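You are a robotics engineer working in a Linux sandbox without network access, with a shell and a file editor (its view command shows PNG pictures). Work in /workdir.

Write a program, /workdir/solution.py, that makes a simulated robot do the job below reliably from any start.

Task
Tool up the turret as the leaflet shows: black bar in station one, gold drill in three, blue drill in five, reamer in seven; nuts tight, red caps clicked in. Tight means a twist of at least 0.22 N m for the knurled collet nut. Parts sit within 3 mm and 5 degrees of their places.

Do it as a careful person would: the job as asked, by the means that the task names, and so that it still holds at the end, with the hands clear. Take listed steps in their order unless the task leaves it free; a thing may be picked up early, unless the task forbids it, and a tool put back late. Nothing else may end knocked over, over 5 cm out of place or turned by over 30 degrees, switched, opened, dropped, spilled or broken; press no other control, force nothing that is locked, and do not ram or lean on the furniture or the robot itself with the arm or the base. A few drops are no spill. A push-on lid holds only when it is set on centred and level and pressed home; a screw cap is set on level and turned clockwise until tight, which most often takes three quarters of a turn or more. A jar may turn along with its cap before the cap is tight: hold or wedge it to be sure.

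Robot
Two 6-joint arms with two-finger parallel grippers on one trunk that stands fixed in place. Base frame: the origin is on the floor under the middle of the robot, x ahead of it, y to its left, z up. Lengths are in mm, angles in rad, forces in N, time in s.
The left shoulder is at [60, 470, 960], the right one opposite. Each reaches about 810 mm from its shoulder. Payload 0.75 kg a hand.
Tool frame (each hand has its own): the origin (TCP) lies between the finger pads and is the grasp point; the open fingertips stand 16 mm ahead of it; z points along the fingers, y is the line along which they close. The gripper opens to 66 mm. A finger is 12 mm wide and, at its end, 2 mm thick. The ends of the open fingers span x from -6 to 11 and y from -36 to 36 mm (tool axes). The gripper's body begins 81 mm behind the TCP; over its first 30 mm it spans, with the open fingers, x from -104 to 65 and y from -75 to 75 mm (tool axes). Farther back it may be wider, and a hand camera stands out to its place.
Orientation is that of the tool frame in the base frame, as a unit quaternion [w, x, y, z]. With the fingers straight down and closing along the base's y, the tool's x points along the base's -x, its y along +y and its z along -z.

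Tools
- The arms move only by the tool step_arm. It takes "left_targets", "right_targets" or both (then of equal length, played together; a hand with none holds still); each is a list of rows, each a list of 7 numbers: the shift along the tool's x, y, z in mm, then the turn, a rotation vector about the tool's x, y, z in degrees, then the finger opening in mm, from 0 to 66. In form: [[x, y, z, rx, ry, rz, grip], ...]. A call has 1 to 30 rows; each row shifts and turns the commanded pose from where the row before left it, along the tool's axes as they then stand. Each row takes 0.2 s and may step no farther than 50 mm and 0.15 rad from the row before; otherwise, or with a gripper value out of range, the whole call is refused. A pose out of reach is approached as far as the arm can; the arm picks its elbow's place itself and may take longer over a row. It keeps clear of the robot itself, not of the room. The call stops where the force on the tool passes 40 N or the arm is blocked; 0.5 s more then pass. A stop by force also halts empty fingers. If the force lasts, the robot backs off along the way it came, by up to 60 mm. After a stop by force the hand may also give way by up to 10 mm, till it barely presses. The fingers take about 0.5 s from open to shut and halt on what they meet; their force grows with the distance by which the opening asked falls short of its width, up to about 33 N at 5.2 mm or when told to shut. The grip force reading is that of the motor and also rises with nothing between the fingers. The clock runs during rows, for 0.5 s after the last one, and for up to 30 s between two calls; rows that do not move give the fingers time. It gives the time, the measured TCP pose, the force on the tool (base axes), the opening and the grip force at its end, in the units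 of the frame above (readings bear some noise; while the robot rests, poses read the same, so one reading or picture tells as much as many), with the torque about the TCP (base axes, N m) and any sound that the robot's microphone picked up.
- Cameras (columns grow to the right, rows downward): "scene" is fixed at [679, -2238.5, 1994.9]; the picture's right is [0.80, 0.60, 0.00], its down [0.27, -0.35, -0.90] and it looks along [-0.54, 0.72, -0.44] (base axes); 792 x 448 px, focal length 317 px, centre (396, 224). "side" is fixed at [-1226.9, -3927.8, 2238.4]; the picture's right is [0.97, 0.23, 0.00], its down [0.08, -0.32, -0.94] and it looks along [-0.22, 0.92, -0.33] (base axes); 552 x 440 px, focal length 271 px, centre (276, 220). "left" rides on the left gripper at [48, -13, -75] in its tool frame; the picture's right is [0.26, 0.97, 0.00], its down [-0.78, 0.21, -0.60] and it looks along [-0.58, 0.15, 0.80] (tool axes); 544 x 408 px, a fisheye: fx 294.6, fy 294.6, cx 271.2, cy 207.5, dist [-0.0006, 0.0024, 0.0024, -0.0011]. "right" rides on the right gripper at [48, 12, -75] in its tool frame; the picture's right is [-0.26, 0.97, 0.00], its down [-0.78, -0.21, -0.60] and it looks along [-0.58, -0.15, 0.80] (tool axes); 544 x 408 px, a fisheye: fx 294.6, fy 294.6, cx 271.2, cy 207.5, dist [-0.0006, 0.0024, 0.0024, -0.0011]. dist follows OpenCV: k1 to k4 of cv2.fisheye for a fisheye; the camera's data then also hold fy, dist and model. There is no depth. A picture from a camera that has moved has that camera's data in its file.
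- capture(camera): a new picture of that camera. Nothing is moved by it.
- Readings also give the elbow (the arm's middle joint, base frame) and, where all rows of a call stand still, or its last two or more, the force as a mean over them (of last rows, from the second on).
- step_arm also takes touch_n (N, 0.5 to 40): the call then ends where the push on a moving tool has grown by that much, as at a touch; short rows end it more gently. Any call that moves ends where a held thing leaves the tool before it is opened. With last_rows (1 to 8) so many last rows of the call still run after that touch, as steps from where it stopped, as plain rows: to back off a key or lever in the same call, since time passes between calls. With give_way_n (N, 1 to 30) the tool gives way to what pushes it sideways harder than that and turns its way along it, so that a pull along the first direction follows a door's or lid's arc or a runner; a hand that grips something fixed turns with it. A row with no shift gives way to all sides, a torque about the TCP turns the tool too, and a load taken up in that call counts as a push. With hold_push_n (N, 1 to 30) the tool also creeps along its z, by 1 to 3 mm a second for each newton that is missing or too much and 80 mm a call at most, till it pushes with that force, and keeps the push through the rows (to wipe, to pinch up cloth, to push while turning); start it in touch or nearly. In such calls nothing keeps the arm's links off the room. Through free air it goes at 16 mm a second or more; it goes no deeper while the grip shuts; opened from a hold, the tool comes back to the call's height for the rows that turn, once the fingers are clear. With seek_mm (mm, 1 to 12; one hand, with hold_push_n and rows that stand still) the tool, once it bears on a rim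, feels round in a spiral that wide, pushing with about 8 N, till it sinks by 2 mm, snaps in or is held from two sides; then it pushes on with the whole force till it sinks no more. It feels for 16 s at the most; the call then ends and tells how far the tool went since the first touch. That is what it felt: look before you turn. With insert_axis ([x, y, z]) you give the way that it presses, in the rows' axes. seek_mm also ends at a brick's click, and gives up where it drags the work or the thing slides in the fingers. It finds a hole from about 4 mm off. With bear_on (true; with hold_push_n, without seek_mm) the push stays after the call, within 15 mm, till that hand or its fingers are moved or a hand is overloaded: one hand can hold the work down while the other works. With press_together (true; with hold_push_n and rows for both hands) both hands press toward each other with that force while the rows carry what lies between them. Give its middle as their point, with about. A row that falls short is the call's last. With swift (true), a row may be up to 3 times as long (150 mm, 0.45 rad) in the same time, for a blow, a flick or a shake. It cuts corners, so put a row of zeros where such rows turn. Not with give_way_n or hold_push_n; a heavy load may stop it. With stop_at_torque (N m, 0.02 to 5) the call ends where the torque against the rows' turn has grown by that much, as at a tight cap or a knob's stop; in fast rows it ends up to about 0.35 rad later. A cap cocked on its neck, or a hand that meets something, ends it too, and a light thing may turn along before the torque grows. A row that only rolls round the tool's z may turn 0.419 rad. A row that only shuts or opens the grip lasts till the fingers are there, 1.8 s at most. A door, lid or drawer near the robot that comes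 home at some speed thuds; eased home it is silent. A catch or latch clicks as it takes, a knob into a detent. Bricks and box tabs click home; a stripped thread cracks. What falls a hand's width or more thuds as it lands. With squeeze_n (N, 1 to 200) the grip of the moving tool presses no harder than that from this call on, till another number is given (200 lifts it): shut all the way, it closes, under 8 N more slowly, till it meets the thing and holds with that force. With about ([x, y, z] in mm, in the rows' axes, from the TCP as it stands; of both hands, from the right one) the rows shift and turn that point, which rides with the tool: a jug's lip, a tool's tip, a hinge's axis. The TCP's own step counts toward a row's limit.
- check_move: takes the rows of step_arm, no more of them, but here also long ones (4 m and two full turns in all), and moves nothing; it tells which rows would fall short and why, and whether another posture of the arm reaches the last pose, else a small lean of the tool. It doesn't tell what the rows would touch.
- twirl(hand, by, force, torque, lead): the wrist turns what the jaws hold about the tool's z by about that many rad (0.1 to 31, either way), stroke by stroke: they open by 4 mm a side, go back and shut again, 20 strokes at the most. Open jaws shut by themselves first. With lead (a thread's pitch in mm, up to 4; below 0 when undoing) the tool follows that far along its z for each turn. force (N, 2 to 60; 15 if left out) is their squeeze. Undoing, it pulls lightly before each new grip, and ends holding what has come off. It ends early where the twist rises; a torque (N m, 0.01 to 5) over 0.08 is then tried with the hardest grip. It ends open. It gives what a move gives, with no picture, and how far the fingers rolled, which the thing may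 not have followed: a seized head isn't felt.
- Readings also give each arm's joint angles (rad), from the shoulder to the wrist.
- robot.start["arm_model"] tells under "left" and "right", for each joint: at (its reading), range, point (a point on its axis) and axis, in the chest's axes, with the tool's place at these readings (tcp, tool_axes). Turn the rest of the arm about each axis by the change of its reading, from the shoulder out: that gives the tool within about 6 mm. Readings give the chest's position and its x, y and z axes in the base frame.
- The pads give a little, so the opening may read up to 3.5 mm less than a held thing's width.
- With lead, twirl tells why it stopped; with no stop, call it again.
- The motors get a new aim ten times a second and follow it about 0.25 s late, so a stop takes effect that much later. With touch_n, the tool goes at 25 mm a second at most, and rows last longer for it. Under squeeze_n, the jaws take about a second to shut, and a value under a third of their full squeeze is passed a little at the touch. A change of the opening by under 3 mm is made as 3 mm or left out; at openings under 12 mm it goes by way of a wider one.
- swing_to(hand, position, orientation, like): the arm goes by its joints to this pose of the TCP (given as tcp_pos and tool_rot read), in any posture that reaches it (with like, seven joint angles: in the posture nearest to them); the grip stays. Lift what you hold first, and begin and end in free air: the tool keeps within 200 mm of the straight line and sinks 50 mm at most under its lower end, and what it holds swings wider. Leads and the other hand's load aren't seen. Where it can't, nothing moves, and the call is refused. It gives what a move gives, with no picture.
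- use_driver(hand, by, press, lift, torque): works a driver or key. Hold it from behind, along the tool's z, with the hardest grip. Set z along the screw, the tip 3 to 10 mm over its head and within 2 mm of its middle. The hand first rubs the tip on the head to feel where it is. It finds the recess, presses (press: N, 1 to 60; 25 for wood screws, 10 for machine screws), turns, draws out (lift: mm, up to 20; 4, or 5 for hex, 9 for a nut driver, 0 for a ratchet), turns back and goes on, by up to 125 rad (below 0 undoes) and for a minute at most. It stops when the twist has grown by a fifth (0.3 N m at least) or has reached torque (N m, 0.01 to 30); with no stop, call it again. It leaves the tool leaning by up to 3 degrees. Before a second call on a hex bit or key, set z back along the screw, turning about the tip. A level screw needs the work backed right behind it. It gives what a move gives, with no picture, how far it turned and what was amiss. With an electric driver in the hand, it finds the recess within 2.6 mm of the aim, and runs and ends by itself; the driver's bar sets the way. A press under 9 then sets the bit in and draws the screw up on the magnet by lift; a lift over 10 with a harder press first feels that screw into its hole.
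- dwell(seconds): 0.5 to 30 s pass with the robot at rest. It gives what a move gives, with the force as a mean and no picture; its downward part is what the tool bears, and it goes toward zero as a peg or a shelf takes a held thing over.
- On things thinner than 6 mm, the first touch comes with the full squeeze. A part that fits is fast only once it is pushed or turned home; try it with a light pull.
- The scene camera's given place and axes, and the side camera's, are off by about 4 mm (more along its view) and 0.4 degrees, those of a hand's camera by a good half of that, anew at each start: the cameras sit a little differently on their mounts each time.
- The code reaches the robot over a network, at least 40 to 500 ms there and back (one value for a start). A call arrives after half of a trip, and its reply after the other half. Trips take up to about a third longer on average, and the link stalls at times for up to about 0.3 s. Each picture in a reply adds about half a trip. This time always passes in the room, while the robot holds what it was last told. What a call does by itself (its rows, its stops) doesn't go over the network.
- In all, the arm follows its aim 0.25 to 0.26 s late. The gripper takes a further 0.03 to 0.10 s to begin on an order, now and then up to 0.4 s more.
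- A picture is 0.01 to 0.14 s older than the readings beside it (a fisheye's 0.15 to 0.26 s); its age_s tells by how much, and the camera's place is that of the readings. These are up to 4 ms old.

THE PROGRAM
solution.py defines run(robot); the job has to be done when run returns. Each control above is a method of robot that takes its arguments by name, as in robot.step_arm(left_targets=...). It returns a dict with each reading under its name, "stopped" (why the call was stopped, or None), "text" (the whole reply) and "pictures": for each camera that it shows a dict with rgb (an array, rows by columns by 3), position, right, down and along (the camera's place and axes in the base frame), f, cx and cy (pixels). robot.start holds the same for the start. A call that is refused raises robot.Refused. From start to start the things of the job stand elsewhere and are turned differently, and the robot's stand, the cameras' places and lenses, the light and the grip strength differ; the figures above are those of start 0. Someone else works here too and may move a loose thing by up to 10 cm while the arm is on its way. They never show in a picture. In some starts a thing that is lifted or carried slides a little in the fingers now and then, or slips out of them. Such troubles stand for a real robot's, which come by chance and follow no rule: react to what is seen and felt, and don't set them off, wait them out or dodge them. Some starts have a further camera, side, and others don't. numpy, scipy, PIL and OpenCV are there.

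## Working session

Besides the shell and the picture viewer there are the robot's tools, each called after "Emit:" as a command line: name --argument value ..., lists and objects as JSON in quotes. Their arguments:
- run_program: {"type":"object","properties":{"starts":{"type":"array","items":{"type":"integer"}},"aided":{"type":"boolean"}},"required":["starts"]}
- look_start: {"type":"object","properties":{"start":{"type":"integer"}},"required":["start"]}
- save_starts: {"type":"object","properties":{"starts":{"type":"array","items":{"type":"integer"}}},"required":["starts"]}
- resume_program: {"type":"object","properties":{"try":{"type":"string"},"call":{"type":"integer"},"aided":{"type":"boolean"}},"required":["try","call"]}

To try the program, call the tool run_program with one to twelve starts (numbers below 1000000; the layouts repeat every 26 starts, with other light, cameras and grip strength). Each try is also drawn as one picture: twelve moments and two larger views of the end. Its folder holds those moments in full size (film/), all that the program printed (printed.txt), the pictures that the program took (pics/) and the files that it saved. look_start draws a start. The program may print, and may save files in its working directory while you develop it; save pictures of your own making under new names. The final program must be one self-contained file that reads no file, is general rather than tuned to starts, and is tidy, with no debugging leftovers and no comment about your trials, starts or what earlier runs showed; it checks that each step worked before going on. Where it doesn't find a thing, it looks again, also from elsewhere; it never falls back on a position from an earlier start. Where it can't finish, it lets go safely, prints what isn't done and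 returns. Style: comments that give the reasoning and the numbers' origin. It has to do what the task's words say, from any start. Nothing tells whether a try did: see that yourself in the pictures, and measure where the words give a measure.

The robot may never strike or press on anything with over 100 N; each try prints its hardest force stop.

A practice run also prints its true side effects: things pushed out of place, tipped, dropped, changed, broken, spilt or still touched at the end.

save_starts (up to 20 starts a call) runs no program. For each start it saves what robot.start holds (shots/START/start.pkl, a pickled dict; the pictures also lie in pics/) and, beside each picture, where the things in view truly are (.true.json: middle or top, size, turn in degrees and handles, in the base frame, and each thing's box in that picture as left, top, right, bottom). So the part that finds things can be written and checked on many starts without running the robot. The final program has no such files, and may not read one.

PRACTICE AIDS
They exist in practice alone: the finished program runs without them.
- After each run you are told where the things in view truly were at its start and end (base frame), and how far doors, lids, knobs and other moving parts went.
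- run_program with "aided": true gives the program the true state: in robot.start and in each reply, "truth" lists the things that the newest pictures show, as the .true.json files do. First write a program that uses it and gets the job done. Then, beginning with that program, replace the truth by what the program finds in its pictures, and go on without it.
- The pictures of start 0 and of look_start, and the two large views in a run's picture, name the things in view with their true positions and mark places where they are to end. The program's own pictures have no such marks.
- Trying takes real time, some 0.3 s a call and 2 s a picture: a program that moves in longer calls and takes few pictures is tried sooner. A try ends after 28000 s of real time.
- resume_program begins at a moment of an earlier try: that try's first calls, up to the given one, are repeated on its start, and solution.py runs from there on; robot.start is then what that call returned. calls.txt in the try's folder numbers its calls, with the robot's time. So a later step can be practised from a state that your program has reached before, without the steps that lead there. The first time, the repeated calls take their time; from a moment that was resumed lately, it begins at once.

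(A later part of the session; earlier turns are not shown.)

```bash
cd /workdir && cat src/j_hands.py
```

```text
# --------------------------------------------------------------------------- handling the parts
LOOKING_HEIGHT = 18.0  # with the foot this far over a mouth, the camera sees both
ENTRY_TRIES = 4


def giving(hand, q, point):
    """How the joints give when a point of the tool is pushed straight up, for each mm that it rises."""
    lever = jacobian(hand, q, forward(hand, q)(point))[2]
    way = lever * [1, 1, 1, 3, 3, 3]  # the wrist's joints are about three times as soft
    return way / (way @ lever)


def close_on(rig, kind, hold, tool, steep=False):
    """Comes in from the backed-off pose and shuts the fingers on the part."""
    hand = hold.hand
    # Each move starts from where the last one truly ended, so short ones keep to the line.
    for distance in (28, 12):
        rig.glide(hand, backed_off(tool, distance, steep), rest=1)
    rig.settle(hand, tool, hold.pad, (1.0, 1.2), 4)
    rig.set_grip(hand, 0)
    # The pads give by up to 3.5 mm.
    if not -4.5 < rig.arms[hand].opening - grip_width(kind, hold.height) < 2.5:
        raise Trouble(f"the fingers did not close on the {kind.name}")


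def let_go(rig, hand, opening, steep=False):
    """Opens and backs off."""
    rig.relax(hand)
    rig.set_grip(hand, opening)
    rig.arms[hand].load = None
    tool = rig.tool(hand)
    for distance in (12, 26, BACK_OFF) if steep else (12, BACK_OFF):
        rig.glide(hand, backed_off(tool, distance, steep), rest=1)


class Carry:
    """One part in one hand, from taking it to letting it go."""

    def __init__(self, scout, part, hold):
        self.scout, self.rig, self.part, self.hold = scout, scout.rig, part, hold
        self.hand, self.arm, self.kind = hold.hand, scout.rig.arms[hold.hand], part.kind
        self.view = None  # the newest one; it tells what the arm's readings are off by hereabouts
        self.site = self.approach = None
        self.clicks = self.rig.clicks

    @property
    def clicked(self):
        return self.rig.clicks > self.clicks

    @property
    def holds(self):
        return self.arm.opening > self.kind.radius_at(0) / 2

    def take(self, site, approach):
        scout, rig, part, hand, hold = self.scout, self.rig, self.part, self.hand, self.hold
        scout.park(OTHER[hand])
        rig.attempt, self.approach = [(site.pose.p, hold)], approach
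        views = [scout.look_at(hand, part.middle, 250)]
        if views[0]:
            scout.check_unmoved(views[0])
        rig.set_grip(hand, approach.opening)
        ready = backed_off(hold.tool(site.pose, approach.spin), steep=approach.steep)
        scout.travel(hand, rig.calibration.joints(hand, ready), rest=2)
        self.view = scout.look(hand)
        scout.check_unmoved(self.view)
        scout.confirm(part, [view for view in views + [self.view] if view])
        moved = Pose(part.pose.p, turn_onto(site.pose.R[:, 2], part.pose.R[:, 2]) @ site.pose.R)
        close_on(rig, self.kind, hold, scout.for_arm(self.view, hold.tool(moved, approach.spin)), approach.steep)
        # Shutting has centred the part between the fingers and squared it to them.
        grasp = rig.tool(hand).inv() @ scout.for_arm(self.view, part.pose)
        axis, pad = grasp.R[:, 2], grasp(UP * hold.height)
        part.grasp = grasp.turned(turn_onto(axis, axis * [1, 0, 1]), pad).shifted(-pad * [0, 1, 0])
        part.pose, self.arm.load = None, part
        self.rise(site.lift)
        self.look()

    def rise(self, height):
        """Goes straight up.

        Where the part lags, by its weight or because it binds, the next step is led the way that the
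        joints give. The pull is then straight up, and does not cock the part in its hole.
        """
        rig, hand = self.rig, self.hand
        start, risen, lag = rig.tool(hand), 0.0, 0.0
        for _ in range(round(height / 8) + 6):
            if risen > height - 3:
                return
            up = min(risen + (8 if lag or risen < 4 else 16), height)
            path = rig.line(hand, rig.tool(hand), start.shifted(UP * (up - lag)))
            rig.follow(hand, [q + lag * giving(hand, q, self.hold.pad) for q in path])
            risen = rig.tool(hand).p[2] - start.p[2]
            lag = min(up - risen, 8.0) if up - risen > 4 else 0.0
        raise Trouble(f"the {self.kind.name} does not come up")

    def look(self):
        """Takes a picture and finds how the part sits in the fingers."""
        part = self.part
        view = self.view = self.scout.look(self.hand)
        if not self.holds:
            raise Trouble(f"the {self.kind.name} has left the fingers")
        pose, solids = view.tool @ part.grasp, self.scout.solids()
        R = np.kron(np.eye(2), view.tool.R)
        # Between the pads it can slide and pivot, but hardly leave their middle plane.
        doubt = R @ np.diag(spread([1.5, 0.5, 1.5], [1.5, 3, 1.5]) ** 2) @ R.T
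        fit = Fit(self.kind, pose, doubt, [view], solids, (8, 5, 3, 2))
        if fit.agrees < 0.5:
            pad, axis = view.tool(self.hold.pad), pose.R[:, 2]
            slid = [pose.shifted(slide * axis).turned(turn(view.tool.R[:, 1] * pivot * DEG), pad)
                    for slide in range(-15, 16, 5) for pivot in range(-32, 33, 8)]
            best = max((Fit(self.kind, start, 4 * doubt, [view], solids, (8, 5, 3, 2)) for start in slid),
                       key=lambda other: other.agrees)
            fit = best if best.agrees > max(0.45, fit.agrees + 0.12) else fit
        if fit.agrees > 0.35:
            part.grasp = view.tool.inv() @ fit.pose
        view.blockers += part.solids(view.tool @ part.grasp)
        return fit

    def tool_for(self, foot):
        """The tool's pose that has the part's foot there and its axis as the site wants it."""
        grasp, R = self.part.grasp, self.hold.tool(self.site.pose, self.approach.spin).R
        R = turn_onto(R @ grasp.R[:, 2], self.site.pose.R[:, 2]) @ R
        return self.scout.for_arm(self.view, Pose(foot - R @ grasp.p, R))

    def foot(self):
        """Where the part's foot is by the arm's readings."""
        return self.scout.for_arm(self.view, Pose(np.zeros(3))).inv()(self.rig.tool(self.hand)(self.part.grasp.p))

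    def bring_over(self, site, approach):
        held = Hold.of(self.hand, self.part.grasp)
        self.site, self.approach, self.rig.attempt = site, approach, [(site.pose.p, self.hold)]
        if abs(held.lean - self.hold.lean) > 5 * DEG or abs(held.height - self.hold.height) > 4:
            self.hold, self.approach = held, best_approach(self.rig, held, site)
            if self.approach is None:
                raise Trouble(f"the {self.kind.name} has shifted too far in the fingers")
        over = self.tool_for(site.pose.p + UP * site.lift)
        self.scout.travel(self.hand, self.rig.calibration.joints(self.hand, over), rest=1)

    def put(self, site, approach):
        """Brings the part to the site and lets it go there."""
        self.bring_over(site, approach)
        if site.mouth:
            self.insert(site.mouth, site.pose.p)
        else:
            self.set_down(site.pose.p)
        self.part.pose = site.pose
        let_go(self.rig, self.hand, self.approach.opening, self.approach.steep)

    def set_down(self, foot, mouth=None):
        self.hover(foot)
        self.feel_down(self.find_mouth(mouth, foot), 0.0, 0)
        self.lower(foot[2])

    def insert(self, mouth, foot):
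        """Gets the part through the mouth and down to its seat."""
        # Pushing would only cock a part that binds. From 10 mm in, its weight takes it home once it is let go.
        slides = mouth.guides and self.kind is not CAP
        rim, near_enough = 0.0, mouth.point[2] - foot[2] - 10 if slides else 6.0
        for attempt in range(ENTRY_TRIES):
            self.hover(mouth.point)
            point = self.find_mouth(mouth, mouth.point)
            # A picture tells least along the line of sight. If the foot has come to bear higher or
            # lower than the rim should be, then that is how far off it is along that line.
            sight = point - self.view.camera.p
            point = point + sight / sight[2] * rim * (attempt % 2)
            entered = self.feel_down(point, 5.0, 12)
            if entered:
                if mouth.guides:
                    self.lower(foot[2], near_enough if slides else 2.5)
                else:
                    self.set_down(foot, mouth)
                if self.kind is CAP and self.foot()[2] < foot[2] + 9:
                    self.click_in()
                if self.clicked or self.foot()[2] < foot[2] + near_enough:
                    return
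            rim = 0.0 if entered else float(np.clip(self.foot()[2] - mouth.point[2], -5, 5))
            self.rig.relax(self.hand)
            self.rise(max(mouth.point[2] + 8 - self.foot()[2], 8))
        raise Trouble(f"the {self.kind.name} does not go in")

    def put_away(self, slots):
        """Sets the part down wherever that is easiest with the hold that it has."""
        bench, solids = self.scout.bench, self.scout.solids()
        self.rig.relax(self.hand)
        self.rise(lift_to_clear(self.kind, self.rig.tool(self.hand) @ self.part.grasp, solids))
        self.look()
        self.hold = Hold.of(self.hand, self.part.grasp)
        for sites in (standing_rests(self.kind, bench, solids, slots), lying_rests(self.kind, bench, solids)):
            sites = [site for site in sites if best_approach(self.rig, self.hold, site)]
            if sites:
                site = min(sites, key=lambda other: other.options[self.hold.key].cost)
                return self.put(site, site.options[self.hold.key])
        raise Trouble(f"there is no place for the {self.kind.name}")

    def find_mouth(self, mouth, point):
        """Where a point on a mouth's axis truly is: the part that forms it has some play in its own seat."""
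        if mouth is None or mouth.part is None:
            return point
        fit = self.scout.refit(mouth.part, [self.view], SEATED)
        return (fit.pose @ mouth.part.pose.inv())(point) if fit.agrees > PRESENT else point

    def hover(self, point):
        """Brings the foot to where the camera sees both it and the point below, and looks."""
        self.rig.relax(self.hand)
        goal = point + UP * LOOKING_HEIGHT
        # Short moves keep to the line. The last one goes down, as will all that follow.
        for up in np.arange(max(self.foot()[2] - goal[2] - 14, 10), 7, -14):
            self.rig.glide(self.hand, self.tool_for(goal + UP * up), rest=1)
        self.rig.glide(self.hand, self.tool_for(goal), rest=1)
        axis = self.part.grasp.R[:, 2]
        self.look()
        if angle_between(axis, self.part.grasp.R[:, 2]) > 1.5 * DEG:
            self.rig.glide(self.hand, self.tool_for(goal), rest=1)

    def sink(self, move):
        """A step down. As long as the foot follows, it bears on nothing, and the command has no lead."""
        before = self.foot()[2]
        self.rig.shift(self.hand, move)
        if self.foot()[2] < before + min(0.5 * move[2], -1.2):
            self.arm.aim = None

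    def feel_down(self, point, depth, rubs):
        """Steers the foot down to a point and tells whether it got that much deeper.

        The joints stick and slip, so the foot comes down about a millimetre off, which is what the
        chamfers only just catch. Where it lands on the rim, it is rubbed round there with some 4 N,
        in a spiral that slowly widens to meet what the picture had wrong.
        """
        rubbed = 0
        for _ in range(rubs + 24):
            foot, lead = self.foot(), self.arm.lead
            if foot[2] < point[2] - depth + 1:
                return True
            bears = lead[2] < (-8 if foot[2] < point[2] + 3 else -16)
            rubbed += bears
            if rubbed > rubs or norm(lead[:2]) > 10:
                break
            aim = point + 0.55 * math.sqrt(max(rubbed - 3, 0)) * flat(2.4 * rubbed)
            down = 0.0 if bears else np.clip((foot[2] - point[2]) / 3, 2.5, 5)
            self.sink(np.r_[(0.8 if bears else 0.5) * (aim - foot)[:2], -down])
        return False

    def drag(self, other, end):
        """Dips the held tool into the bore of a loose part and draws that along to the end place."""
        top = UP * other.kind.length
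        # Rubbing on the rim would only push the part about, so each try comes down afresh.
        for attempt in range(16):
            self.hover(other.pose(top))
            fit = self.scout.refit(other, [self.view], STANDING)
            other.pose = fit.pose if fit.agrees > PRESENT else other.pose
            if self.feel_down(other.pose(top) + 0.5 * math.sqrt(attempt) * flat(2.4 * attempt), DIP, 0):
                break
        else:
            raise Trouble(f"the {self.kind.name} does not go into the {other.kind.name}")
        self.rig.relax(self.hand)
        for place in np.linspace(other.pose.p, end, math.ceil(norm(end - other.pose.p) / 12) + 1)[1:]:
            self.rig.glide(self.hand, self.tool_for(place + top - UP * DIP), rest=1)
        other.pose = Pose(self.foot() * [1, 1, 0] + UP * end[2])
        self.rise(DIP + 15)

    def lower(self, level, within=2.5):
        """Goes on down till the part bears on something, as a rule with its foot within so much of that level."""
        for _ in range(24):
            left, lead = self.foot()[2] - level, -self.arm.lead[2]
            # Short of its level, a lead alone may be the friction of a stretched arm.
            stuck = lead > 26 or (lead > 12 and self.arm.force[2] > 14)
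            if stuck or (left < within and lead > 5) or left < -10:
                return
            self.sink(-UP * np.clip(left - lead, 3, 10))

    def click_in(self):
        """Presses till the cap snaps in. The soft joints give the 15 to 20 N when led 10 to 30 mm deeper."""
        for _ in range(10):
            if self.clicked or norm(self.arm.force) > 36:
                return
            hand, q, foot = self.hand, self.arm.q, self.part.grasp.p
            self.rig.shift(hand, -4 * jacobian(hand, q, forward(hand, q)(foot))[:3] @ giving(hand, q, foot))


# ------------------------------------------------------------------------------------ the nuts
PITCH, THREAD_LENGTH = 1.5, 6.0  # the nut comes down by this much in a turn, and in all
NUT_GRIP, NUT_OPENING = 15.0, 56.0
SPIN_STEP = 10 * DEG
# A lead of the soft first joint pushes the nut sideways with a steady 13 to 17 N (much more counts as a
# blocked arm). The holder's shank then bears with 3.5 times that on its bore; with friction of 0.55 at a
# radius of 10 mm, and with its weight, it holds 0.35 N m or more. Leaning the hand that way adds to it.
WEDGING_LEAD, WEDGING_LEAN = 0.115, 4 * DEG
TIGHT, WRIST_FRICTION = 0.22, 0.15  # N m; the latter is what the hand reads when it turns a loose nut


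def stances(rig, hold, site):
    """For each spin round the nut: what speaks against holding it so, and the posture; or None."""
    own, solids, found = hand_balls(hold.hand, NUT_OPENING), site.nearby(330), []
    for spin in np.arange(36) * SPIN_STEP:
        tool = hold.tool(site.pose, spin)
        postures = postures_for(rig, hold.hand, [tool, backed_off(tool)])
        gap = -1.0
        if postures:
            swept = [placed(own, backed_off(tool, distance)) for distance in (0, BACK_OFF / 2, BACK_OFF)]
            gap = clearance(np.vstack(swept + [link_balls(links(hold.hand, postures[0])[1])]), solids, 7.0)
        found.append((ill_repute(rig, hold, site) + strain(postures[0]) + 2.5 * (7.0 - gap), postures[0]) if gap > 1.5 else None)
    return found


def strokes(rig, site, lengths):
    """The clockwise strokes, of so many steps, that there is room for: their cost, hold, first spin and angle."""
    for hold in (Hold(hand, lean * DEG, NUT_GRIP) for hand in HANDS for lean in range(0, 71, 10)):
        found = stances(rig, hold, site)
        for length in lengths:
            for first in range(36):
                arc = [found[(first - k) % 36] for k in range(length + 1)]
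                if all(arc) and all(np.abs(a[1] - b[1]).max() < 0.5 for a, b in zip(arc, arc[1:])):
                    yield max(cost for cost, _ in arc), hold, first * SPIN_STEP, length * SPIN_STEP


class Spanner:
    """One hand that turns a nut, stroke by stroke."""

    def __init__(self, scout, nut, seat, lengths, drawback):
        """Picks the best stroke; drawback tells from its hand, first spin and angle what else speaks against one."""
        options = strokes(scout.rig, Site(NUT, seat, scout.solids([nut])), lengths)
        best = min(options, key=lambda option: option[0] + drawback(option[1].hand, *option[2:]), default=None)
        if best is None:
            raise Trouble("there is no room to turn the nut")
        _, self.hold, self.spin, self.stroke = best
        self.scout, self.rig, self.nut, self.hand = scout, scout.rig, nut, self.hold.hand
        self.arm, self.view = self.rig.arms[self.hand], None
        self.side = 0  # that to which it wedges the holder: 1 is the left as seen from the shoulder
        self.rig.attempt = [(seat.p, self.hold)]

    def tool(self, turned, sunk=0.0):
        """The tool's pose when it has turned so far through a stroke."""
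        tool = self.hold.tool(Pose(self.nut.pose.p - UP * sunk), self.spin - turned)
        return self.scout.for_arm(self.view, tool) if self.view else tool

    def arrive(self):
        self.scout.park(OTHER[self.hand])
        self.rig.set_grip(self.hand, NUT_OPENING)
        self.scout.travel(self.hand, self.rig.calibration.joints(self.hand, backed_off(self.tool(0.0))), rest=2)
        self.view = self.scout.look(self.hand)
        close_on(self.rig, NUT, self.hold, self.tool(0.0))

    def posture(self, turned, sunk):
        tool, inward = self.tool(turned, sunk), flat(heading(SHOULDER[self.hand] - self.nut.pose.p))
        tool = tool.turned(turn(inward * self.side * WEDGING_LEAN), tool(self.hold.pad))
        return self.rig.calibration.joints(self.hand, tool) + MIRROR[self.hand] * self.side * WEDGING_LEAD * np.eye(6)[0]

    def swing(self, first, last, sunk=(0.0, 0.0)):
        count = max(1, math.ceil(abs(last - first) / (7 * DEG)))
        path = [self.posture(*stage) for stage in np.linspace((first, sunk[0]), (last, sunk[1]), count + 1)[1:]]
        if any(map(beyond_reserve, path)):
            raise Trouble(f"the {self.hand} arm cannot swing round the nut")
        self.rig.follow(self.hand, path, rest=1, pressing=bool(self.side))

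    def grip_anew(self, sunk=0.0):
        """Opens at the end of a stroke, swings back and shuts again."""
        self.rig.set_grip(self.hand, NUT_OPENING)
        self.swing(self.stroke, 0.0, (sunk, sunk))
        self.rig.settle(self.hand, self.tool(0.0, sunk), self.hold.pad, (1.2, 1.2), 3)
        self.rig.set_grip(self.hand, 0)

    def twist(self):
        """The clockwise twist on the nut, in N m."""
        lever = (self.rig.tool(self.hand).p - self.nut.pose.p) / 1000
        return (self.arm.moment + cross(lever, self.arm.force))[2] - WRIST_FRICTION

    def wedged_stroke(self, side):
        """A stroke with the holder wedged in its bore; returns the greatest twist."""
        self.side, twists, angles = side, [], np.linspace(0.0, self.stroke, 11)
        self.swing(0.0, 0.0)
        for first, last in zip(angles, angles[1:]):
            self.swing(first, last)
            twists.append(self.twist())
        self.side = 0
        self.swing(self.stroke, self.stroke)
        return max(twists)


def run_down(scout, nut, seat):
    """Turns the nut down its thread; returns pictures of it afterwards."""
    # Each stroke is one more chance to jog the nut, so few long ones are better.
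    spanner = Spanner(scout, nut, seat, (3, 5, 8, 12, 18, 24), lambda hand, spin, stroke: 2 * math.pi / stroke)
    hand, stroke, left = spanner.hand, spanner.stroke, max(nut.pose.p[2] - seat.p[2], 0.0)
    spanner.arrive()
    # The holder is dragged along by up to a tenth of each stroke.
    count = math.ceil(1.1 * left / PITCH * 2 * math.pi / stroke) + 1
    sunk = np.minimum(np.arange(count + 1) * PITCH * stroke / (2 * math.pi), left)
    for k in range(count):
        if k:
            spanner.grip_anew(sunk[k])
        # Bearing down a little lets the thread take.
        spanner.swing(0.0, stroke, (sunk[k] + 1.0, sunk[k + 1] + 1.5))
    let_go(scout.rig, hand, NUT_OPENING)
    # From above, its height is hard to tell.
    views = [scout.look(hand), scout.look_at(hand, nut.middle, 230, leans=(40, 32, 48, 24, 16))]
    return [view for view in views if view]


def tighten(scout, nut, seat):
    """Turns the nut till it has been felt tight in four strokes.

    Left alone, the holder turns along at 0.1 N m, and a second hand cannot always reach it. So it
    is wedged, to either side in turn: the push then adds to the twist read as often as it takes away.
    """
    def askew(hand, spin, stroke):
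        # The push should bear on a pad, and not draw the nut out from between the fingers.
        return 40 * math.sin(spin - stroke / 2 - heading(seat.p - SHOULDER[hand])) ** 2

    spanner, firm = Spanner(scout, nut, seat, (3,), askew), 0
    spanner.arrive()
    for k in range(24):
        firm += spanner.wedged_stroke((-1) ** k) > TIGHT + 0.03
        if firm == 4:
            return let_go(scout.rig, spanner.hand, NUT_OPENING)
        spanner.grip_anew()
    raise Trouble("the nut does not get tight")
```

```bash
cd /workdir && cat src/f_rig.py
```

```text
# ----------------------------------------------------------------------------- driving the arms
class Trouble(Exception):
    """A step did not come out as it should."""


OPEN = 66.0
STRETCHED = 1.0  # under this elbow angle, the joints' friction alone can read as 40 N on the tool


def slack(q):
    """How far each joint's command has to be ahead of it before friction lets it go.

    Read off the joints' lag in either direction and taken a quarter low, since too much would
    make the arm overshoot. The shoulder's grows with its load, that is with the wrist's reach.
    """
    reach = (about_y(q[1]) @ UPPER_ARM)[0] + FOREARM * math.sin(q[1] + q[2])
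    return np.array([2.6, 0.022 * reach, 3.0, 0.5, 1.0, 2.5]) * 1e-3


def pace(q):
    """The longest row, in mm. A stretched arm goes slowly, since its drag would stop the move."""
    return float(np.clip(45 * (q[2] - 0.45), 10, 40))


def frame(position, axes):
    return Pose(position, Rotation.from_matrix(np.array(axes, float).T).as_matrix())


def picture_pose(picture):
    return frame(picture["position"], [picture[name] for name in ("right", "down", "along")])


def refined(hand, q, pose):
    """Joint readings, sharpened by a reading of the tool's pose; both are rounded."""
    J = jacobian(hand, q) / spread(0.2, 0.06)[:, None]
    miss = forward(hand, q).step_to(pose) / spread(0.2, 0.06)
    return q + np.linalg.solve(J.T @ J + np.eye(6) / (0.15 * DEG) ** 2, J.T @ miss)


class Arm:
    def __init__(self, hand):
        self.hand = hand
        self.way = np.zeros(6)  # the direction in which each joint last went
        self.grip = OPEN
        self.load = None
        self.aim = None  # while it feels its way or presses: the posture that its command stands for
        self.q = self.opening = self.force = self.moment = None
        self.resting = True
        self.stops = 0  # those that have been put down to friction since the arm was last drawn in

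    @property
    def origin(self):
        """The posture that the next move is reckoned from."""
        return self.q if self.aim is None else self.aim

    @property
    def lead(self):
        """How far the command has gone on without the tool."""
        return forward(self.hand, self.origin).p - forward(self.hand, self.q).p

    def read(self, reply):
        w, *xyz = reply[f"{self.hand}_tool_rot"]
        pose = Pose(reply[f"{self.hand}_tcp_pos"], Rotation.from_quat([*xyz, w]).as_matrix())
        self.q = refined(self.hand, np.array(reply[f"{self.hand}_joint angles"])[REAL_JOINTS], pose)
        self.opening = reply[f"{self.hand}_gripper_width"]
        self.force, self.moment = (np.array(reply[f"{self.hand}_{name}"]) for name in ("contact_force", "moment"))

    def row(self, shift=(0, 0, 0), rotation=(0, 0, 0)):
        return [float(v) for v in (*shift, *np.degrees(rotation), self.grip)]

    def rows(self, path):
        """The rows that lead the joints from where they are along the path.

        Each joint's command leads by its slack, so that it sets off at once when it turns back.
        """
        rows, q = [], self.origin
        command = forward(self.hand, q + self.way * slack(q))
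        for goal in path:
            self.way = np.where(np.abs(goal - q) > 0.6e-3, np.sign(goal - q), self.way)
            speeds = [jacobian(self.hand, posture) @ (goal - q) for posture in np.linspace(q, goal, 3)]
            count = max(math.ceil(max(norm(v[:3]) / min(pace(q), pace(goal)), norm(v[3:]) / 0.12, 1)) for v in speeds)
            for posture in np.linspace(q, goal, count + 1)[1:]:
                step = command.step_to(forward(self.hand, posture + self.way * slack(posture)))
                # With the change of lead added, a step may pass the 50 mm and 0.15 rad that a row can take.
                parts = math.ceil(max(norm(step[:3]) / 49, norm(step[3:]) / 0.147, 1))
                for _ in range(parts):
                    rows.append(self.row(step[:3] @ command.R / parts, step[3:] @ command.R / parts))
                    command = command.nudged(step / parts)
            q = goal
        return rows


class Rig:
    """The robot's controls, in true poses."""

    def __init__(self, robot):
        self.robot = robot
        self.arms = {hand: Arm(hand) for hand in HANDS}
        self.reply = None
        self.clicks = 0
        self.attempt, self.setbacks = [], []  # places and holds: those being tried, and those that went wrong
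        self.read(robot.start)
        self.calibration = Calibration()

    def read(self, reply):
        self.reply = reply
        self.clicks += any(sound in str(reply.get("heard")) for sound in ("snap", "click"))
        for arm in self.arms.values():
            arm.read(reply)
        return reply

    def note_setback(self):
        self.attempt, self.setbacks = [], self.setbacks + self.attempt

    def tool(self, hand):
        return self.calibration.tool(hand, self.arms[hand].q)

    def send(self, hand, rows):
        """Plays the rows; returns False if a stretched arm's own friction may have stopped them."""
        arm = self.arms[hand]
        for first in range(0, len(rows), 30):
            try:
                stopped = self.read(self.robot.step_arm(**{f"{hand}_targets": rows[first:first + 30]}))["stopped"]
            except self.robot.Refused as refusal:
                raise Trouble(f"a move of the {hand} arm was refused: {refusal}") from refusal
            arm.stops = arm.stops + bool(stopped) if arm.q[2] < STRETCHED else 0
            if stopped:
                # A stop puts the command on the tool's measured pose.
                arm.aim, arm.way, arm.resting = None, np.zeros(6), True
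                if "force" in stopped and 0 < arm.stops <= 8:
                    return False
                arm.stops = 0
                raise Trouble(f"the {hand} arm was {stopped}")
        arm.resting = not any(rows[-1][:6])
        return True

    def follow(self, hand, path, rest=0, pressing=False):
        """Leads the arm along a path of postures.

        In free air the next move starts from where this one truly ends, which makes up for sag
        and friction. Against a thing that would pile up the push, so there it starts from the aim.
        """
        arm = self.arms[hand]
        while not self.send(hand, arm.rows(path) + [arm.row()] * rest):
            nearest = min(range(len(path)), key=lambda k: norm(path[k] - arm.q))
            path = path[nearest:]
        arm.aim = path[-1] if pressing else None

    def line(self, hand, start, end, spacing=12.0):
        """The postures along a straight move of the tool, without the first."""
        step = start.step_to(end)
        count = math.ceil(max(norm(step[:3]) / spacing, norm(step[3:]) / 0.1, 1e-6))
        path = [self.calibration.joints(hand, start.nudged(step * k / count)) for k in range(1, count + 1)]
        if any(map(beyond_reserve, path)):
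            raise Trouble(f"the {hand} arm cannot follow a straight line there")
        return path

    def glide(self, hand, goal, spacing=12.0, rest=0, pressing=False):
        start = self.calibration.tool(hand, self.arms[hand].origin)
        self.follow(hand, self.line(hand, start, goal, spacing), rest=rest, pressing=pressing)

    def shift(self, hand, move):
        """Shifts the command without turning it: any turn jogs the wrist by some 4 mrad."""
        arm = self.arms[hand]
        start = forward(hand, arm.origin)
        goal = inverse(hand, start.shifted(move))
        if beyond_reserve(goal):
            raise Trouble(f"the {hand} arm is at the end of its reach")
        count = max(1, math.ceil(norm(move) / 5))
        if self.send(hand, [arm.row(start.R.T @ move / count)] * count + [arm.row()]):
            arm.way = np.where(np.abs(goal - arm.origin) > 1.5e-3, np.sign(goal - arm.origin), arm.way)
            arm.aim = goal

    def settle(self, hand, goal, point, within=(0.8, 1.5), tries=6):
        """Brings a point of the tool to its place in the goal pose, within so much (level, in height).

        The joints stick and slip, so each try ends a little differently; returns the last miss.
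        """
        for attempt in range(tries + 1):
            before = self.tool(hand)(point)
            miss = before - goal(point)
            if attempt == tries or (norm(miss[:2]) < within[0] + 0.1 * attempt and abs(miss[2]) < within[1] + 0.2 * attempt):
                return miss
            self.glide(hand, goal, rest=1, pressing=True)
            if attempt and norm(miss) > 4 and norm(self.tool(hand)(point) - before) < 0.15 * norm(miss):
                raise Trouble(f"something is in the way of the {hand} hand")
            self.arms[hand].aim = None

    def relax(self, hand):
        """Takes back what the command presses with, so that the hand stays put when it opens."""
        arm = self.arms[hand]
        if norm(arm.lead) > 2:
            way = arm.way
            self.shift(hand, -arm.lead)
            arm.way = way
        arm.aim = None

    def set_grip(self, hand, opening):
        arm = self.arms[hand]
        arm.grip = float(np.clip(opening, 0, OPEN))
        while not self.send(hand, [arm.row()]):
            pass

    def picture(self, hand):
        arm = self.arms[hand]
        if not arm.resting:
            # A picture is a quarter of a second older than the readings that go with it.
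            self.send(hand, [arm.row()])
        picture = self.robot.capture(camera=hand)["pictures"][hand]
        # The picture's own pose is the finest reading of the arm that there is.
        arm.q = refined(hand, arm.q, picture_pose(picture) @ MOUNTS[hand].inv())
        return View(hand, picture, arm.q, arm.opening)

    def balls(self, hand, q=None, opening=None):
        """The arm with its hand and load, as balls in the base frame."""
        arm = self.arms[hand]
        q = arm.q if q is None else q
        tool, places, _ = links(hand, q + self.calibration.arm(hand)[:6])
        own = hand_balls(hand, arm.opening if opening is None else opening)
        if arm.load:
            own = np.vstack([own, placed(arm.load.kind.balls, arm.load.grasp)])
        return placed(np.vstack([placed(own, tool), link_balls(places)]), self.calibration.trunks[hand])

    def other_arm(self, hand):
        balls = self.balls(OTHER[hand])
        # The robot keeps a wide berth of its own from the other arm, and stops short within it.
        return Balls("other arm", balls[balls[:, 3] > 8] + [0, 0, 0, 15])

    def carrying_paths(self, hand, goal):
        """Paths by two more postures, first those from which a part that fell would be least in peril."""
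        arm, bench = self.arms[hand], self.calibration.bench
        across = flat(heading(forward(hand, goal).p - forward(hand, arm.q).p) + math.pi / 2)

        def foot(q):
            return arm.load.kind.lowest(self.calibration.tool(hand, q) @ arm.load.grasp)

        def vias(end, other):
            third = forward(hand, end + (other - end) / 3)
            beside = [inverse(hand, third.shifted(side * across)) for side in range(-120, 121, 60)]
            beside = [q for q in beside if usable(hand, q) and strain(q) < strain(end) + 3]
            postures = [raised(hand, q, up) for q in [end] + beside for up in (0, 25, 50, 80, 120, 170)]
            return [(q, foot(q), peril(bench, foot(end), foot(q))) for q in postures]

        pairs = itertools.product(vias(arm.q, goal), vias(goal, arm.q))
        rated = [(going + peril(bench, a, b) + coming, [arm.q, first, last, goal]) for (first, a, going), (last, b, coming) in pairs]
        return [path for _, path in sorted(rated, key=lambda pair: pair[0])]

    def route(self, hand, goal, solids):
        """A path of postures to the goal that keeps clear: as low as it can be, else over the top."""
        start, solids = self.arms[hand].q, solids + [self.other_arm(hand)]
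        ends = [(forward(hand, q).p, clearance(self.balls(hand, q), solids)) for q in (start, goal)]

        @lru_cache(maxsize=None)
        def spare_between(first, last):
            least = math.inf
            for q in between([np.array(first), np.array(last)]):
                # On the move the arm trails and cuts corners by up to 20 mm; near the ends, where
                # it is slow, it has only to keep the gap that it has there.
                needed = min(22.0, *(gap - 1.5 + 0.15 * norm(forward(hand, q).p - place) for place, gap in ends))
                least = min(least, clearance(self.balls(hand, q), solids) - needed, trunk_gap(hand, q) + 5)
                if least < -8:
                    break
            return least

        def spares(path):
            return (spare_between(tuple(path[k]), tuple(path[k + 1])) for k in (0, 2, 1))

        plain = [[start, raised(hand, start, first), raised(hand, goal, last), goal] for first, last in (
            (0, 0), (40, 40), (90, 90), (0, 90), (90, 0), (150, 150), (230, 230), (310, 310))]
        paths = self.carrying_paths(hand, goal) + plain if self.arms[hand].load else plain
        path = next((path for path in paths if all(spare >= 0 for spare in spares(path))), None)
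        path = path or max(plain, key=lambda path: min(spares(path)))
        if min(spares(path)) < -8:
            raise Trouble(f"the {hand} arm has no clear way")
        return [q for q in path[1:3] if min(norm(q - start), norm(q - goal)) > 1e-6] + [goal]

    def travel(self, hand, goal, solids, rest=0):
        if beyond_reserve(goal):
            raise Trouble(f"the {hand} arm does not reach there")
        path = [self.arms[hand].q] + self.route(hand, goal, solids)
        # The last twentieth goes in a row of its own, so that the arm does not swing past.
        self.follow(hand, between(path[:-1] + [goal + 0.05 * (path[-2] - goal), goal], 0.5), rest=rest)
        if norm(forward(hand, self.arms[hand].q).p - forward(hand, goal).p) > 45:
            raise Trouble(f"the {hand} arm has not arrived")
```

```bash
cd /workdir && cat why.py off.py xlog.py exdrop.py ex14.py res.sh exres.py t85.py build.py state.py 2>/dev/null | cut -c1-220 | head -330
```

```text
from off import *
from t20 import layout
def setup(n):
    O,parts,lf=layout(n);job=Job(Fake());sc=job.scout;c=sc.calibration;c.put_bench(O);c.sightings=[1]
    sc.parts=[Part(KINDS[p.kind.name],Pose(p.pose.p,p.pose.R)) for p in parts];sc.leaflet=Pose(lf.p,lf.R)
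    for h in HANDS: job.rig.arms[h].q=PARKED.copy()
    return job
def why(rig,site,top=5,extra=8,leans=range(-150,151,5),lift=True):
    out=[];solids=site.nearby(330)
    for hand in HANDS:
      for lean in leans:
        for height in site.kind.grips:
          hold=Hold(hand,lean*DEG,height);own=hand_balls(hand,2*site.kind.radius_at(height)+extra)
          for spin in np.arange(0,360,5)*DEG:
            tool=hold.tool(site.pose,spin)
            if tool.R[2,2]>.05 or abs(tool.R[2,1])>.55: continue
            P=postures_for(rig,hand,[tool,tool.shifted(UP*site.lift),backed_off(tool)])
            if not P: continue
            swept=[tool.shifted(6*UP),backed_off(tool,21),backed_off(tool),tool.shifted(UP*site.lift/2),tool.shifted(UP*site.lift)]
            b=np.vstack([placed(own,p) for p in swept]+[link_balls(links(hand,P[0])[1])])
            g=min(clearance(b,solids,10),clearance(placed(own,tool),solids,10)+.5)
            out.append((g,hand,lean,height,round(spin/DEG),round(min(q[2] for q in P),2),round(max(map(strain,P)),1),np.vstack([b,placed(own,tool)]),len(own)))
    out.sort(key=lambda o:-o[0])
    for o in out[:top]:
        n=nearest(o[7],solids,1)[0];print('    gap %.1f'%o[0],o[1:7],n[1],'ball',n[2]%o[8],'pose',n[2]//o[8])
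    print('   ',len(out),'reachable')
if __name__=='__main__':
  for a in sys.argv[1:]:
    n,x,y=map(int,a.split(','));job=setup(n);B=job.scout.bench
    p=min(job.loose,key=lambda p:norm((B.inv()(p.middle)-[x,y,0])[:2]));print(n,B.p,p.kind.name,B.inv()(p.middle),p.pose.R[:,2],'leaflet',job.scout.leaflet.p,heading(job.scout.leaflet.R[:,0])/DEG)
    s=job.source(p);print('    cost',taking_cost(job.rig,s),'lift',s.lift);why(job.rig,s)
from dev import *
exec(open('/workdir/state.py').read())
class Fake:
    Refused=Exception
    def __init__(s):
        s.start=pickle.load(open('/workdir/shots/5/start.pkl','rb'))
KINDS={k.name:k for k in KIT}
def job_from(path):
    job=Job(Fake());set_state(job,pickle.load(open(path,'rb')))
    for h in HANDS: job.rig.arms[h].q=PARKED.copy()
    return job
def nearest(balls,solids,n=3):
    out=[]
    for s in solids:
        d=s.distance(balls[:,:3])-balls[:,3];i=d.argmin();out.append((round(float(d[i]),1),s.name,int(i),balls[i].round()))
    return sorted(out,key=lambda t:t[0])[:n]


import pickle,time,resource
resource.setrlimit(resource.RLIMIT_DATA,(1_200_000_000,)*2)
np.set_printoptions(precision=1,suppress=True,linewidth=200)
LOGF=open('log.txt','w')
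ROBOT=[None]
def log(*a): print(*a,file=LOGF,flush=True)
class Spy:
    def __init__(s,robot): s._r=robot; s.start=robot.start; s.Refused=robot.Refused; s.n=0; s.last=robot.start; s.truth=[]; s.O=None; ROBOT[0]=s; s.moves=[]
    def __getattr__(s,name):
        def f(**k):
            r=getattr(s._r,name)(**k); s.n+=1; s.last=r
            if name=='capture': s.truth=r.get('truth') or []
            if r.get('stopped') or r.get('heard'): log('      !!',s.n,r.get('stopped'),r.get('heard'))
            if s.O is None:
                d=[t for t in s.truth if t['name']=='twist drill']
                if d: d=d[0]['centre'];s.O=np.array([round((d[0]-60)/5)*5,round((d[1]+192.5)/10)*10,740.])
            return r
        return f
SAVED=[];SERVO=[]
def wrap_method(cls,name):
    def deco(fn):
        old=getattr(cls,name)
        setattr(cls,name,lambda self,*a,**k: fn(old,self,*a,**k))
    return deco
@wrap_method(Scout,'look')
def _(old,self,hand):
    v=old(self,hand);B=self.bench.inv();R=ROBOT[0];load=self.rig.arms[hand].load
    pic=dict(R.last['pictures'][hand]);pic['jpg']=cv2.imencode('.jpg',pic.pop('rgb'),[cv2.IMWRITE_JPEG_QUALITY,96])[1]
    SAVED.append(dict(hand=hand,pic=pic,q=v.q,opening=v.opening,anchored=v.anchored,camera=P2(B@v.camera),
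        mount=P2(self.calibration.mounts[hand]),bench=P2(self.bench),call=R.n,truth=R.truth,O=R.O,
        parts=[(p.kind.name,P2(B@p.pose)) for p in self.parts if p.pose],held=(load.kind.name,P2(load.grasp)) if load else None,
        other=B(v.blockers[0].points) if v.blockers else None,otherr=v.blockers[0].radii if v.blockers else None))
    v.index=len(SAVED)-1
    return v
def save_views(): pickle.dump(SAVED,open('views.pkl','wb'));pickle.dump(SERVO,open('servo.pkl','wb'))
KN={'boring holder':BORING_HOLDER,'collet holder':COLLET_HOLDER,'reducing sleeve':SLEEVE,'spring collet':COLLET,'knurled collet nut':NUT,'blanking cap':CAP,'twist drill':GOLD_DRILL,'boring bar':BLACK_BAR,'reamer':REAMER,
KINDS={k.name:k for k in KN.values()}
def vs_truth(sc,kind,pose):
    R=ROBOT[0]
    c=[t for t in R.truth if KN.get(t['name']) is kind]
    if not c or R.O is None: return ''
    p=sc.bench.inv()(pose(UP*kind.length/2))+R.O
    t=min(c,key=lambda t:norm(t['centre']-p));return 'T%s t%d/%d y%d'%(np.array(t['centre'])-p,t['tilt'],angle_between(pose.R[:,2],UP)/DEG+.5,t['yaw'])
@wrap_method(Rig,'follow')
def _(old,self,hand,path,*a,**k):
    arm=self.arms[hand];q0,aim,way=arm.q.copy(),arm.aim,arm.way.copy()
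    try: old(self,hand,path,*a,**k)
    finally: SERVO.append(dict(hand=hand,q0=q0,aim=aim,way0=way,way=arm.way.copy(),goal=path[-1],n=len(path),q=arm.q.copy(),k=k,call=ROBOT[0].n,F=arm.force,M=arm.moment,load=arm.load and arm.load.kind.name))
@wrap_method(Scout,'confirm')
def _(old,self,part,views):
    p0=part.pose;f,g=(fit_at_rest(part.kind,p,views,self.bench,self.solids([part])) for p in (p0,part.kind.end_for_end(p0)))
    log('  confirm v',[v.index for v in views],[int(v.anchored) for v in views],'a%.2f c%.2f flip%.2f'%(f.agrees,f.coloured,credit(g)-credit(f)),'d',f.pose.p-p0.p,vs_truth(self,part.kind,f.pose))
    old(self,part,views)
@wrap_method(Carry,'take')
def _(old,self,site,ap):
    log('TAKE',self.kind.name,self.hand,'lean %.0f h%.0f spin %.0f open %.0f cost %.1f'%(self.hold.lean/DEG,self.hold.height,ap.spin/DEG,ap.opening,ap.cost)+' STEEP'*ap.steep,self.scout.bench.inv()(site.pose.p),'lift',si
    old(self,site,ap)
@wrap_method(Carry,'bring_over')
def _(old,self,site,ap):
    log(' PUT',self.scout.bench.inv()(site.pose.p),'spin %.0f cost %.1f'%(ap.spin/DEG,ap.cost)+' STEEP'*ap.steep,'lift',site.lift,'w',self.arm.opening,'call',ROBOT[0].n)
    old(self,site,ap)
@wrap_method(Carry,'look')
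def _(old,self,*a):
    g=self.part.grasp;f=old(self,*a);g2=self.part.grasp;v=self.view
    log('  look%s v%d%s'%('@' if a else '',v.index,'' if v.anchored else '(free)'),'a%.2f n%d'%(f.agrees,f.count),'dfoot',v.tool.R@(g2.p-g.p),'dax %.1f'%(angle_between(g.R[:,2],g2.R[:,2])/DEG),'corr',self.scout.for_arm(v
        *(['off',(v.tool@g2).p-self.site.mouth.point] if a else []),vs_truth(self.scout,self.kind,v.tool@g2))
    SAVED[-1]['held']=(self.kind.name,P2(g2))
    return f
@wrap_method(Carry,'find_mouth')
def _(old,self,m,pt):
    p=old(self,m,pt)
    if m and m.part: log('  mouth',p-pt,'a%.2f'%self.scout.refit(m.part,[self.view],SEATED).agrees,vs_truth(self.scout,m.part.kind,m.part.pose.shifted(p-pt)))
    return p
TRACE=[None]
@wrap_method(Rig,'shift')
def _(old,self,hand,move):
    old(self,hand,move)
    if TRACE[0]: TRACE[0]()
def traced(name,ref):
    @wrap_method(Carry,name)
    def _(old,self,*a):
        out=[]
        def f():
            m=self.foot()-ref(self,*a);out.append('%.1f,%.1f,%.1f(%.0f)'%(*m,self.arm.lead[2]))
        f();TRACE[0]=f;r=None
        try: r=old(self,*a)
        finally: TRACE[0]=None;log('   '+name,r,' '.join(out),'F',self.arm.force,'lead',self.arm.lead,'call',ROBOT[0].n)
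        return r
traced('feel_down',lambda s,p,*a:p);traced('lower',lambda s,l,*a:np.r_[(s.site.pose.p if s.site else s.foot())[:2],l]);traced('click_in',lambda s:s.site.pose.p)
@wrap_method(Job,'fit_at')
def _(old,self,step,views,*a):
    f=old(self,step,views,*a)
    if len(views)==1 or f.merit>.4: log(' AT',step,'v',[v.index for v in views],'a%.2f c%.2f n%d'%(f.agrees,f.coloured,f.count),self.scout.bench.inv()(f.pose.p)-station(step.number)*[1,1,0],'home',step.is_home(self.scout
    return f
@wrap_method(Job,'review')
def _(old,self,views):
    for step in self.steps:
      if step.part:
        near=views_of(step.part.middle,views,self.scout.solids([step.part]));f=near and self.scout.refit(step.part,near,SEATED)
        if f: REV.append('%s%d %.2f/%d'%(step.kind.name[:3],step.number,f.merit,f.count))
    old(self,views)
    log('REVIEW',' '.join(REV));REV.clear()
REV=[]
@wrap_method(Job,'take_stock')
def _(old,self):
    old(self);log('STOCK missing',[k.name for k in self.scout.missing()],'odd',[(p.kind.name,self.scout.bench.inv()(p.middle).round(),round(angle_between(p.pose.R[:,2],UP)/DEG)) for p in self.loose if angle_between(p.pos
@wrap_method(Job,'set_aside')
def _(old,self,part,*a):
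    log('ASIDE',part.kind.name);r=old(self,part,*a);log('ASIDE',r);return r
_print=print
def print(*a,**k):
    if 'file' in k: return _print(*a,**k)
    _print(*a,**k);log('PRINT',*a,'call',ROBOT[0].n)
@wrap_method(Spanner,'arrive')
def _(old,self):
    log('SPANNER',self.hand,'lean %.0f spin %.0f stroke %.0f off %.0f'%(self.hold.lean/DEG,self.spin/DEG,self.stroke/DEG,wrap(self.spin-self.stroke/2-heading(self.nut.pose.p-SHOULDER[self.hand]))/DEG),'call',ROBOT[0].n);
    log('   ',vs_truth(self.scout,NUT,self.nut.pose),'w',self.arm.opening,rel_yaw(self),'q',(self.arm.q/DEG).round())
def rel_yaw(sp,capture=False):
    R=ROBOT[0]
    if not R.truth: return ''
    if capture: R.capture(camera=sp.hand)
    p=sp.scout.bench.inv()(sp.nut.pose.p)+R.O;out={t['name'][0]:t for t in R.truth if t['name'] in('collet holder','knurled collet nut') and norm((np.array(t['centre'])-p)[:2])<12}
    n,h=out.get('k'),out.get('c')
    return '[h%s rel %s t%s z%s]'%(h and h['yaw'],n and h and round((n['yaw']-h['yaw']+180)%360-180,1),n and n['tilt'],n and n['centre'][2])
SW=[]
@wrap_method(Spanner,'swing')
def _(old,self,a,b,*r,**k):
    old(self,a,b,*r,**k);arm=self.arm
    if self.side: SW.append((a!=b,self.side,self.twist(),norm(arm.force),-arm.force@unit(cross(UP,self.nut.pose.p-SHOULDER[self.hand]))))
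    elif arm.grip==0 and a!=b:
        log('   swing got %.1f'%(wrap(heading(self.rig.tool(self.hand).R[:,1])-heading(self.tool(b).R[:,1]))/DEG),self.rig.tool(self.hand)(self.hold.pad)-self.tool(b)(self.hold.pad),'F',arm.force,'tw %.2f'%self.twist())
@wrap_method(Spanner,'wedged_stroke')
def _(old,self,side):
    SW.clear();r=None
    try: r=old(self,side);return r
    finally:
        ramp=[s for s in SW if not s[0]];go=[s for s in SW if s[0]]
        log('   wedge',r and '%.2f'%r,'lead %.2f tw0 %.2f push %.0f>%.0f maxF %.0f'%(SW[-1][1],ramp[-1][2],ramp[-1][4],SW[-1][4],max(s[3] for s in SW)) if ramp else '',' '.join('%.2f'%s[2] for s in go),'w',self.arm.openi
def dump_state(job,tag):
    R=ROBOT[0];pickle.dump(dict(get_state(job),O=R.O),open(f'state_{tag}.pkl','wb'));log('STATE',tag,'call',R.n,'t',job.rig.reply['time'])
def load_state(job,path):
    st=pickle.load(open(path,'rb'));set_state(job,st);ROBOT[0].O=st['O']
COUNT=[0]
@wrap_method(Job,'do')
def _(old,self,step):
    dump_state(self,str(COUNT[0]));COUNT[0]+=1;log('DO',step,step.number,'f',step.failures);old(self,step)
@wrap_method(Carry,'drag')
def _(old,self,other,end):
    B=self.scout.bench.inv();log('DRAG',other.kind.name,B(other.pose.p),B(end),'call',ROBOT[0].n);old(self,other,end);log('DRAGGED',B(other.pose.p))

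import random,os
RNG=random.Random(os.getcwd()+str(time.time()))
DROP=[None];DROPPED=set();CUR=[None]
@wrap_method(Job,'do')
def _(old,self,step):
    CUR[0]=step;old(self,step)
@wrap_method(Carry,'bring_over')
def _(old,self,site,ap):
    p=P_TOOL if self.kind in TOOLS else P_OTHER
    if CUR[0] not in DROPPED and RNG.random()<p: DROPPED.add(CUR[0]);DROP[0]=True
    try: old(self,site,ap)
    finally: DROP[0]=None
@wrap_method(Rig,'send')
def _(old,self,hand,rows):
    arm=self.arms[hand]
    if DROP[0] and arm.load and len(rows)>3:
        DROP[0]=None;k=RNG.randrange(1,min(len(rows)-1,30));rows=[list(r) for r in rows[:k+1]]
        rows[-1][6]=arm.opening+7;old(self,hand,rows);arm.grip=rows[-1][6]
        log('DROP',arm.load.kind.name,'row',k,self.calibration.bench.inv()(arm.load.kind.lowest(self.tool(hand)@arm.load.grasp)))
        old(self,hand,[arm.row()]*2);self.set_grip(hand,0)
        raise Trouble('forced drop')
    return old(self,hand,rows)
@wrap_method(Carry,'lower')
def _(old,self,level,within=2.5):
    if within>2.5 and RNG.random()<P_EARLY:
        for _ in range(8):
            left=self.foot()[2]-(level+within-1.5)
            if left<1: log('   EARLY',self.kind.name,self.foot()[2]-level);return
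            self.sink(-UP*np.clip(left,2,6))
    old(self,level,within)
P_TOOL,P_OTHER,P_EARLY=0.6,0.2,0.5
_run=run
def run(robot):
    global MOST_FAILURES
    MOST_FAILURES=5
    try: _run(Spy(robot))
    finally: save_views()
#!/bin/bash
# res.sh run state nsteps
printf "\nSTATE_PATH='/workdir/runs/$1/state_$2.pkl';N_STEPS=$3\n" > /workdir/resarg.py
cd /workdir; python3 build.py state.py xlog.py resarg.py ${4:-exres.py}; grep "^STATE $2 " runs/$1/log.txt
def run(robot):
    R=Spy(robot);job=Job(R);load_state(job,STATE_PATH)
    try:
        for _ in range(N_STEPS):
            step=next(s for s in job.steps if s.ready and not s.done)
            job.do(step)
    except Trouble as t: print('TROUBLE',t)
    finally: save_views()
# list drops with outcome
import re,sys,glob,pickle
import numpy as np
NM={'boring holder':'boring holder','collet holder':'collet holder','reducing sleeve':'reducing sleeve','spring collet':'spring collet','collet nut':'knurled collet nut','red cap':'blanking cap','gold drill':'twist drill
for d in sorted(glob.glob(f'runs/{sys.argv[1]}*')):
    L=open(d+'/log.txt').read().split('\n');V=pickle.load(open(d+'/views.pkl','rb'));O=V[-1]['O'];print(d,O)
    for i,l in enumerate(L):
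        if l.startswith('TAKE'): kind=next(k for k in NM if l.startswith('TAKE '+k));c0=int(re.search(r'call (\d+)',l)[1])
        if l.startswith('DROP') or ('!!' in l and 'held thing left' in l):
            j=next(k for k in range(i,len(L)) if L[k].startswith('STOCK'));c1=int(L[j].split()[-1])
            cd=int(next(L[k] for k in range(i,len(L)) if L[k].startswith('PRINT')).split()[-1])
            before={tuple(t['centre']) for v in V if v['call']<=c0 for t in v['truth'] if t['name']==NM[kind]}
            after={tuple(t['centre']):t['tilt'] for v in V if cd+6<v['call']<=c1 for t in v['truth'] if t['name']==NM[kind]}
            new=[(tuple(int(x) for x in np.array(p)-O),t) for p,t in after.items() if all(np.linalg.norm(np.subtract(p,b))>2 for b in before)][-1:]
            nxt=next((L[k] for k in range(j+1,len(L)) if L[k].startswith(('PRINT',' AT'))),'')
            st=next(L[k] for k in range(j,len(L)) if L[k].startswith('STATE')).split()[1]
            odd=re.findall(r"\('%s', array\(\[([^\]]*)\]\), (\d+)\)"%kind,L[j]);miss=re.search(r'missing (\[.*?\])',L[j])[1]
            print(' ','S'+st,kind,re.sub(r'\s+',' ',l[l.index('row'):]) if l.startswith('DROP') else 'NATURAL','->',new,'| found',[(re.sub(r'[ .]','',a),b) for a,b in odd],miss if kind in miss else '','|','ok' if nxt.sta
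import glob,sys
def source(extra=()):
    return ''.join(open(f).read() for f in sorted(glob.glob('/workdir/src/*.py'))+list(extra))
if __name__=='__main__':
    open('/workdir/solution.py','w').write(source(sys.argv[1:]))

def P2(p): return None if p is None else (p.p,p.R)
def P1(p): return None if p is None else Pose(*p)
def get_state(job):
    sc=job.scout;c=sc.calibration
    return dict(x=c.x,guess=c.guess,doubt=c.doubt,bench=P2(c.bench),sight=[(h,q,P2(s),i) for h,q,s,i in c.sightings],ms=[(h,P2(m),i) for h,m,i in c.mount_sightings],
      parts=[(p.kind.name,P2(p.pose),P2(p.grasp),job.steps.index(p.step) if p.step else None) for p in sc.parts],leaflet=P2(sc.leaflet),wood=sc.wood,done=[s.done for s in job.steps],
      setbacks=[(p,h.hand,h.lean,h.height) for p,h in sc.rig.setbacks],
      arms={h:(a.way,a.grip,sc.parts.index(a.load) if a.load else None) for h,a in sc.rig.arms.items()})
def set_state(job,st):
    sc=job.scout;c=sc.calibration
    c.x,c.guess,c.doubt=st['x'],st['guess'],st['doubt'];c.sightings=[(h,q,P1(s),i) for h,q,s,i in st['sight']];c.mount_sightings=[(h,P1(m),i) for h,m,i in st['ms']]
    c.bench=P1(st['bench']);c.update();sc.parts=[]
    K={k.name:k for k in KIT}
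    for n,p,g,k in st['parts']:
        part=Part(K[n],P1(p));part.grasp=P1(g);sc.parts.append(part)
        if k is not None: job.steps[k].accept(part)
    for s,d in zip(job.steps,st['done']): s.done=s.clicked=d
    sc.calibrated=True;sc.leaflet=P1(st['leaflet']);sc.wood=st['wood'];sc.rig.setbacks=[(p,Hold(*h)) for p,*h in st.get('setbacks',[])]
    for h,(w,g,l) in st['arms'].items():
        a=sc.rig.arms[h];a.way,a.grip,a.load=w,g,None if l is None else sc.parts[l]
```

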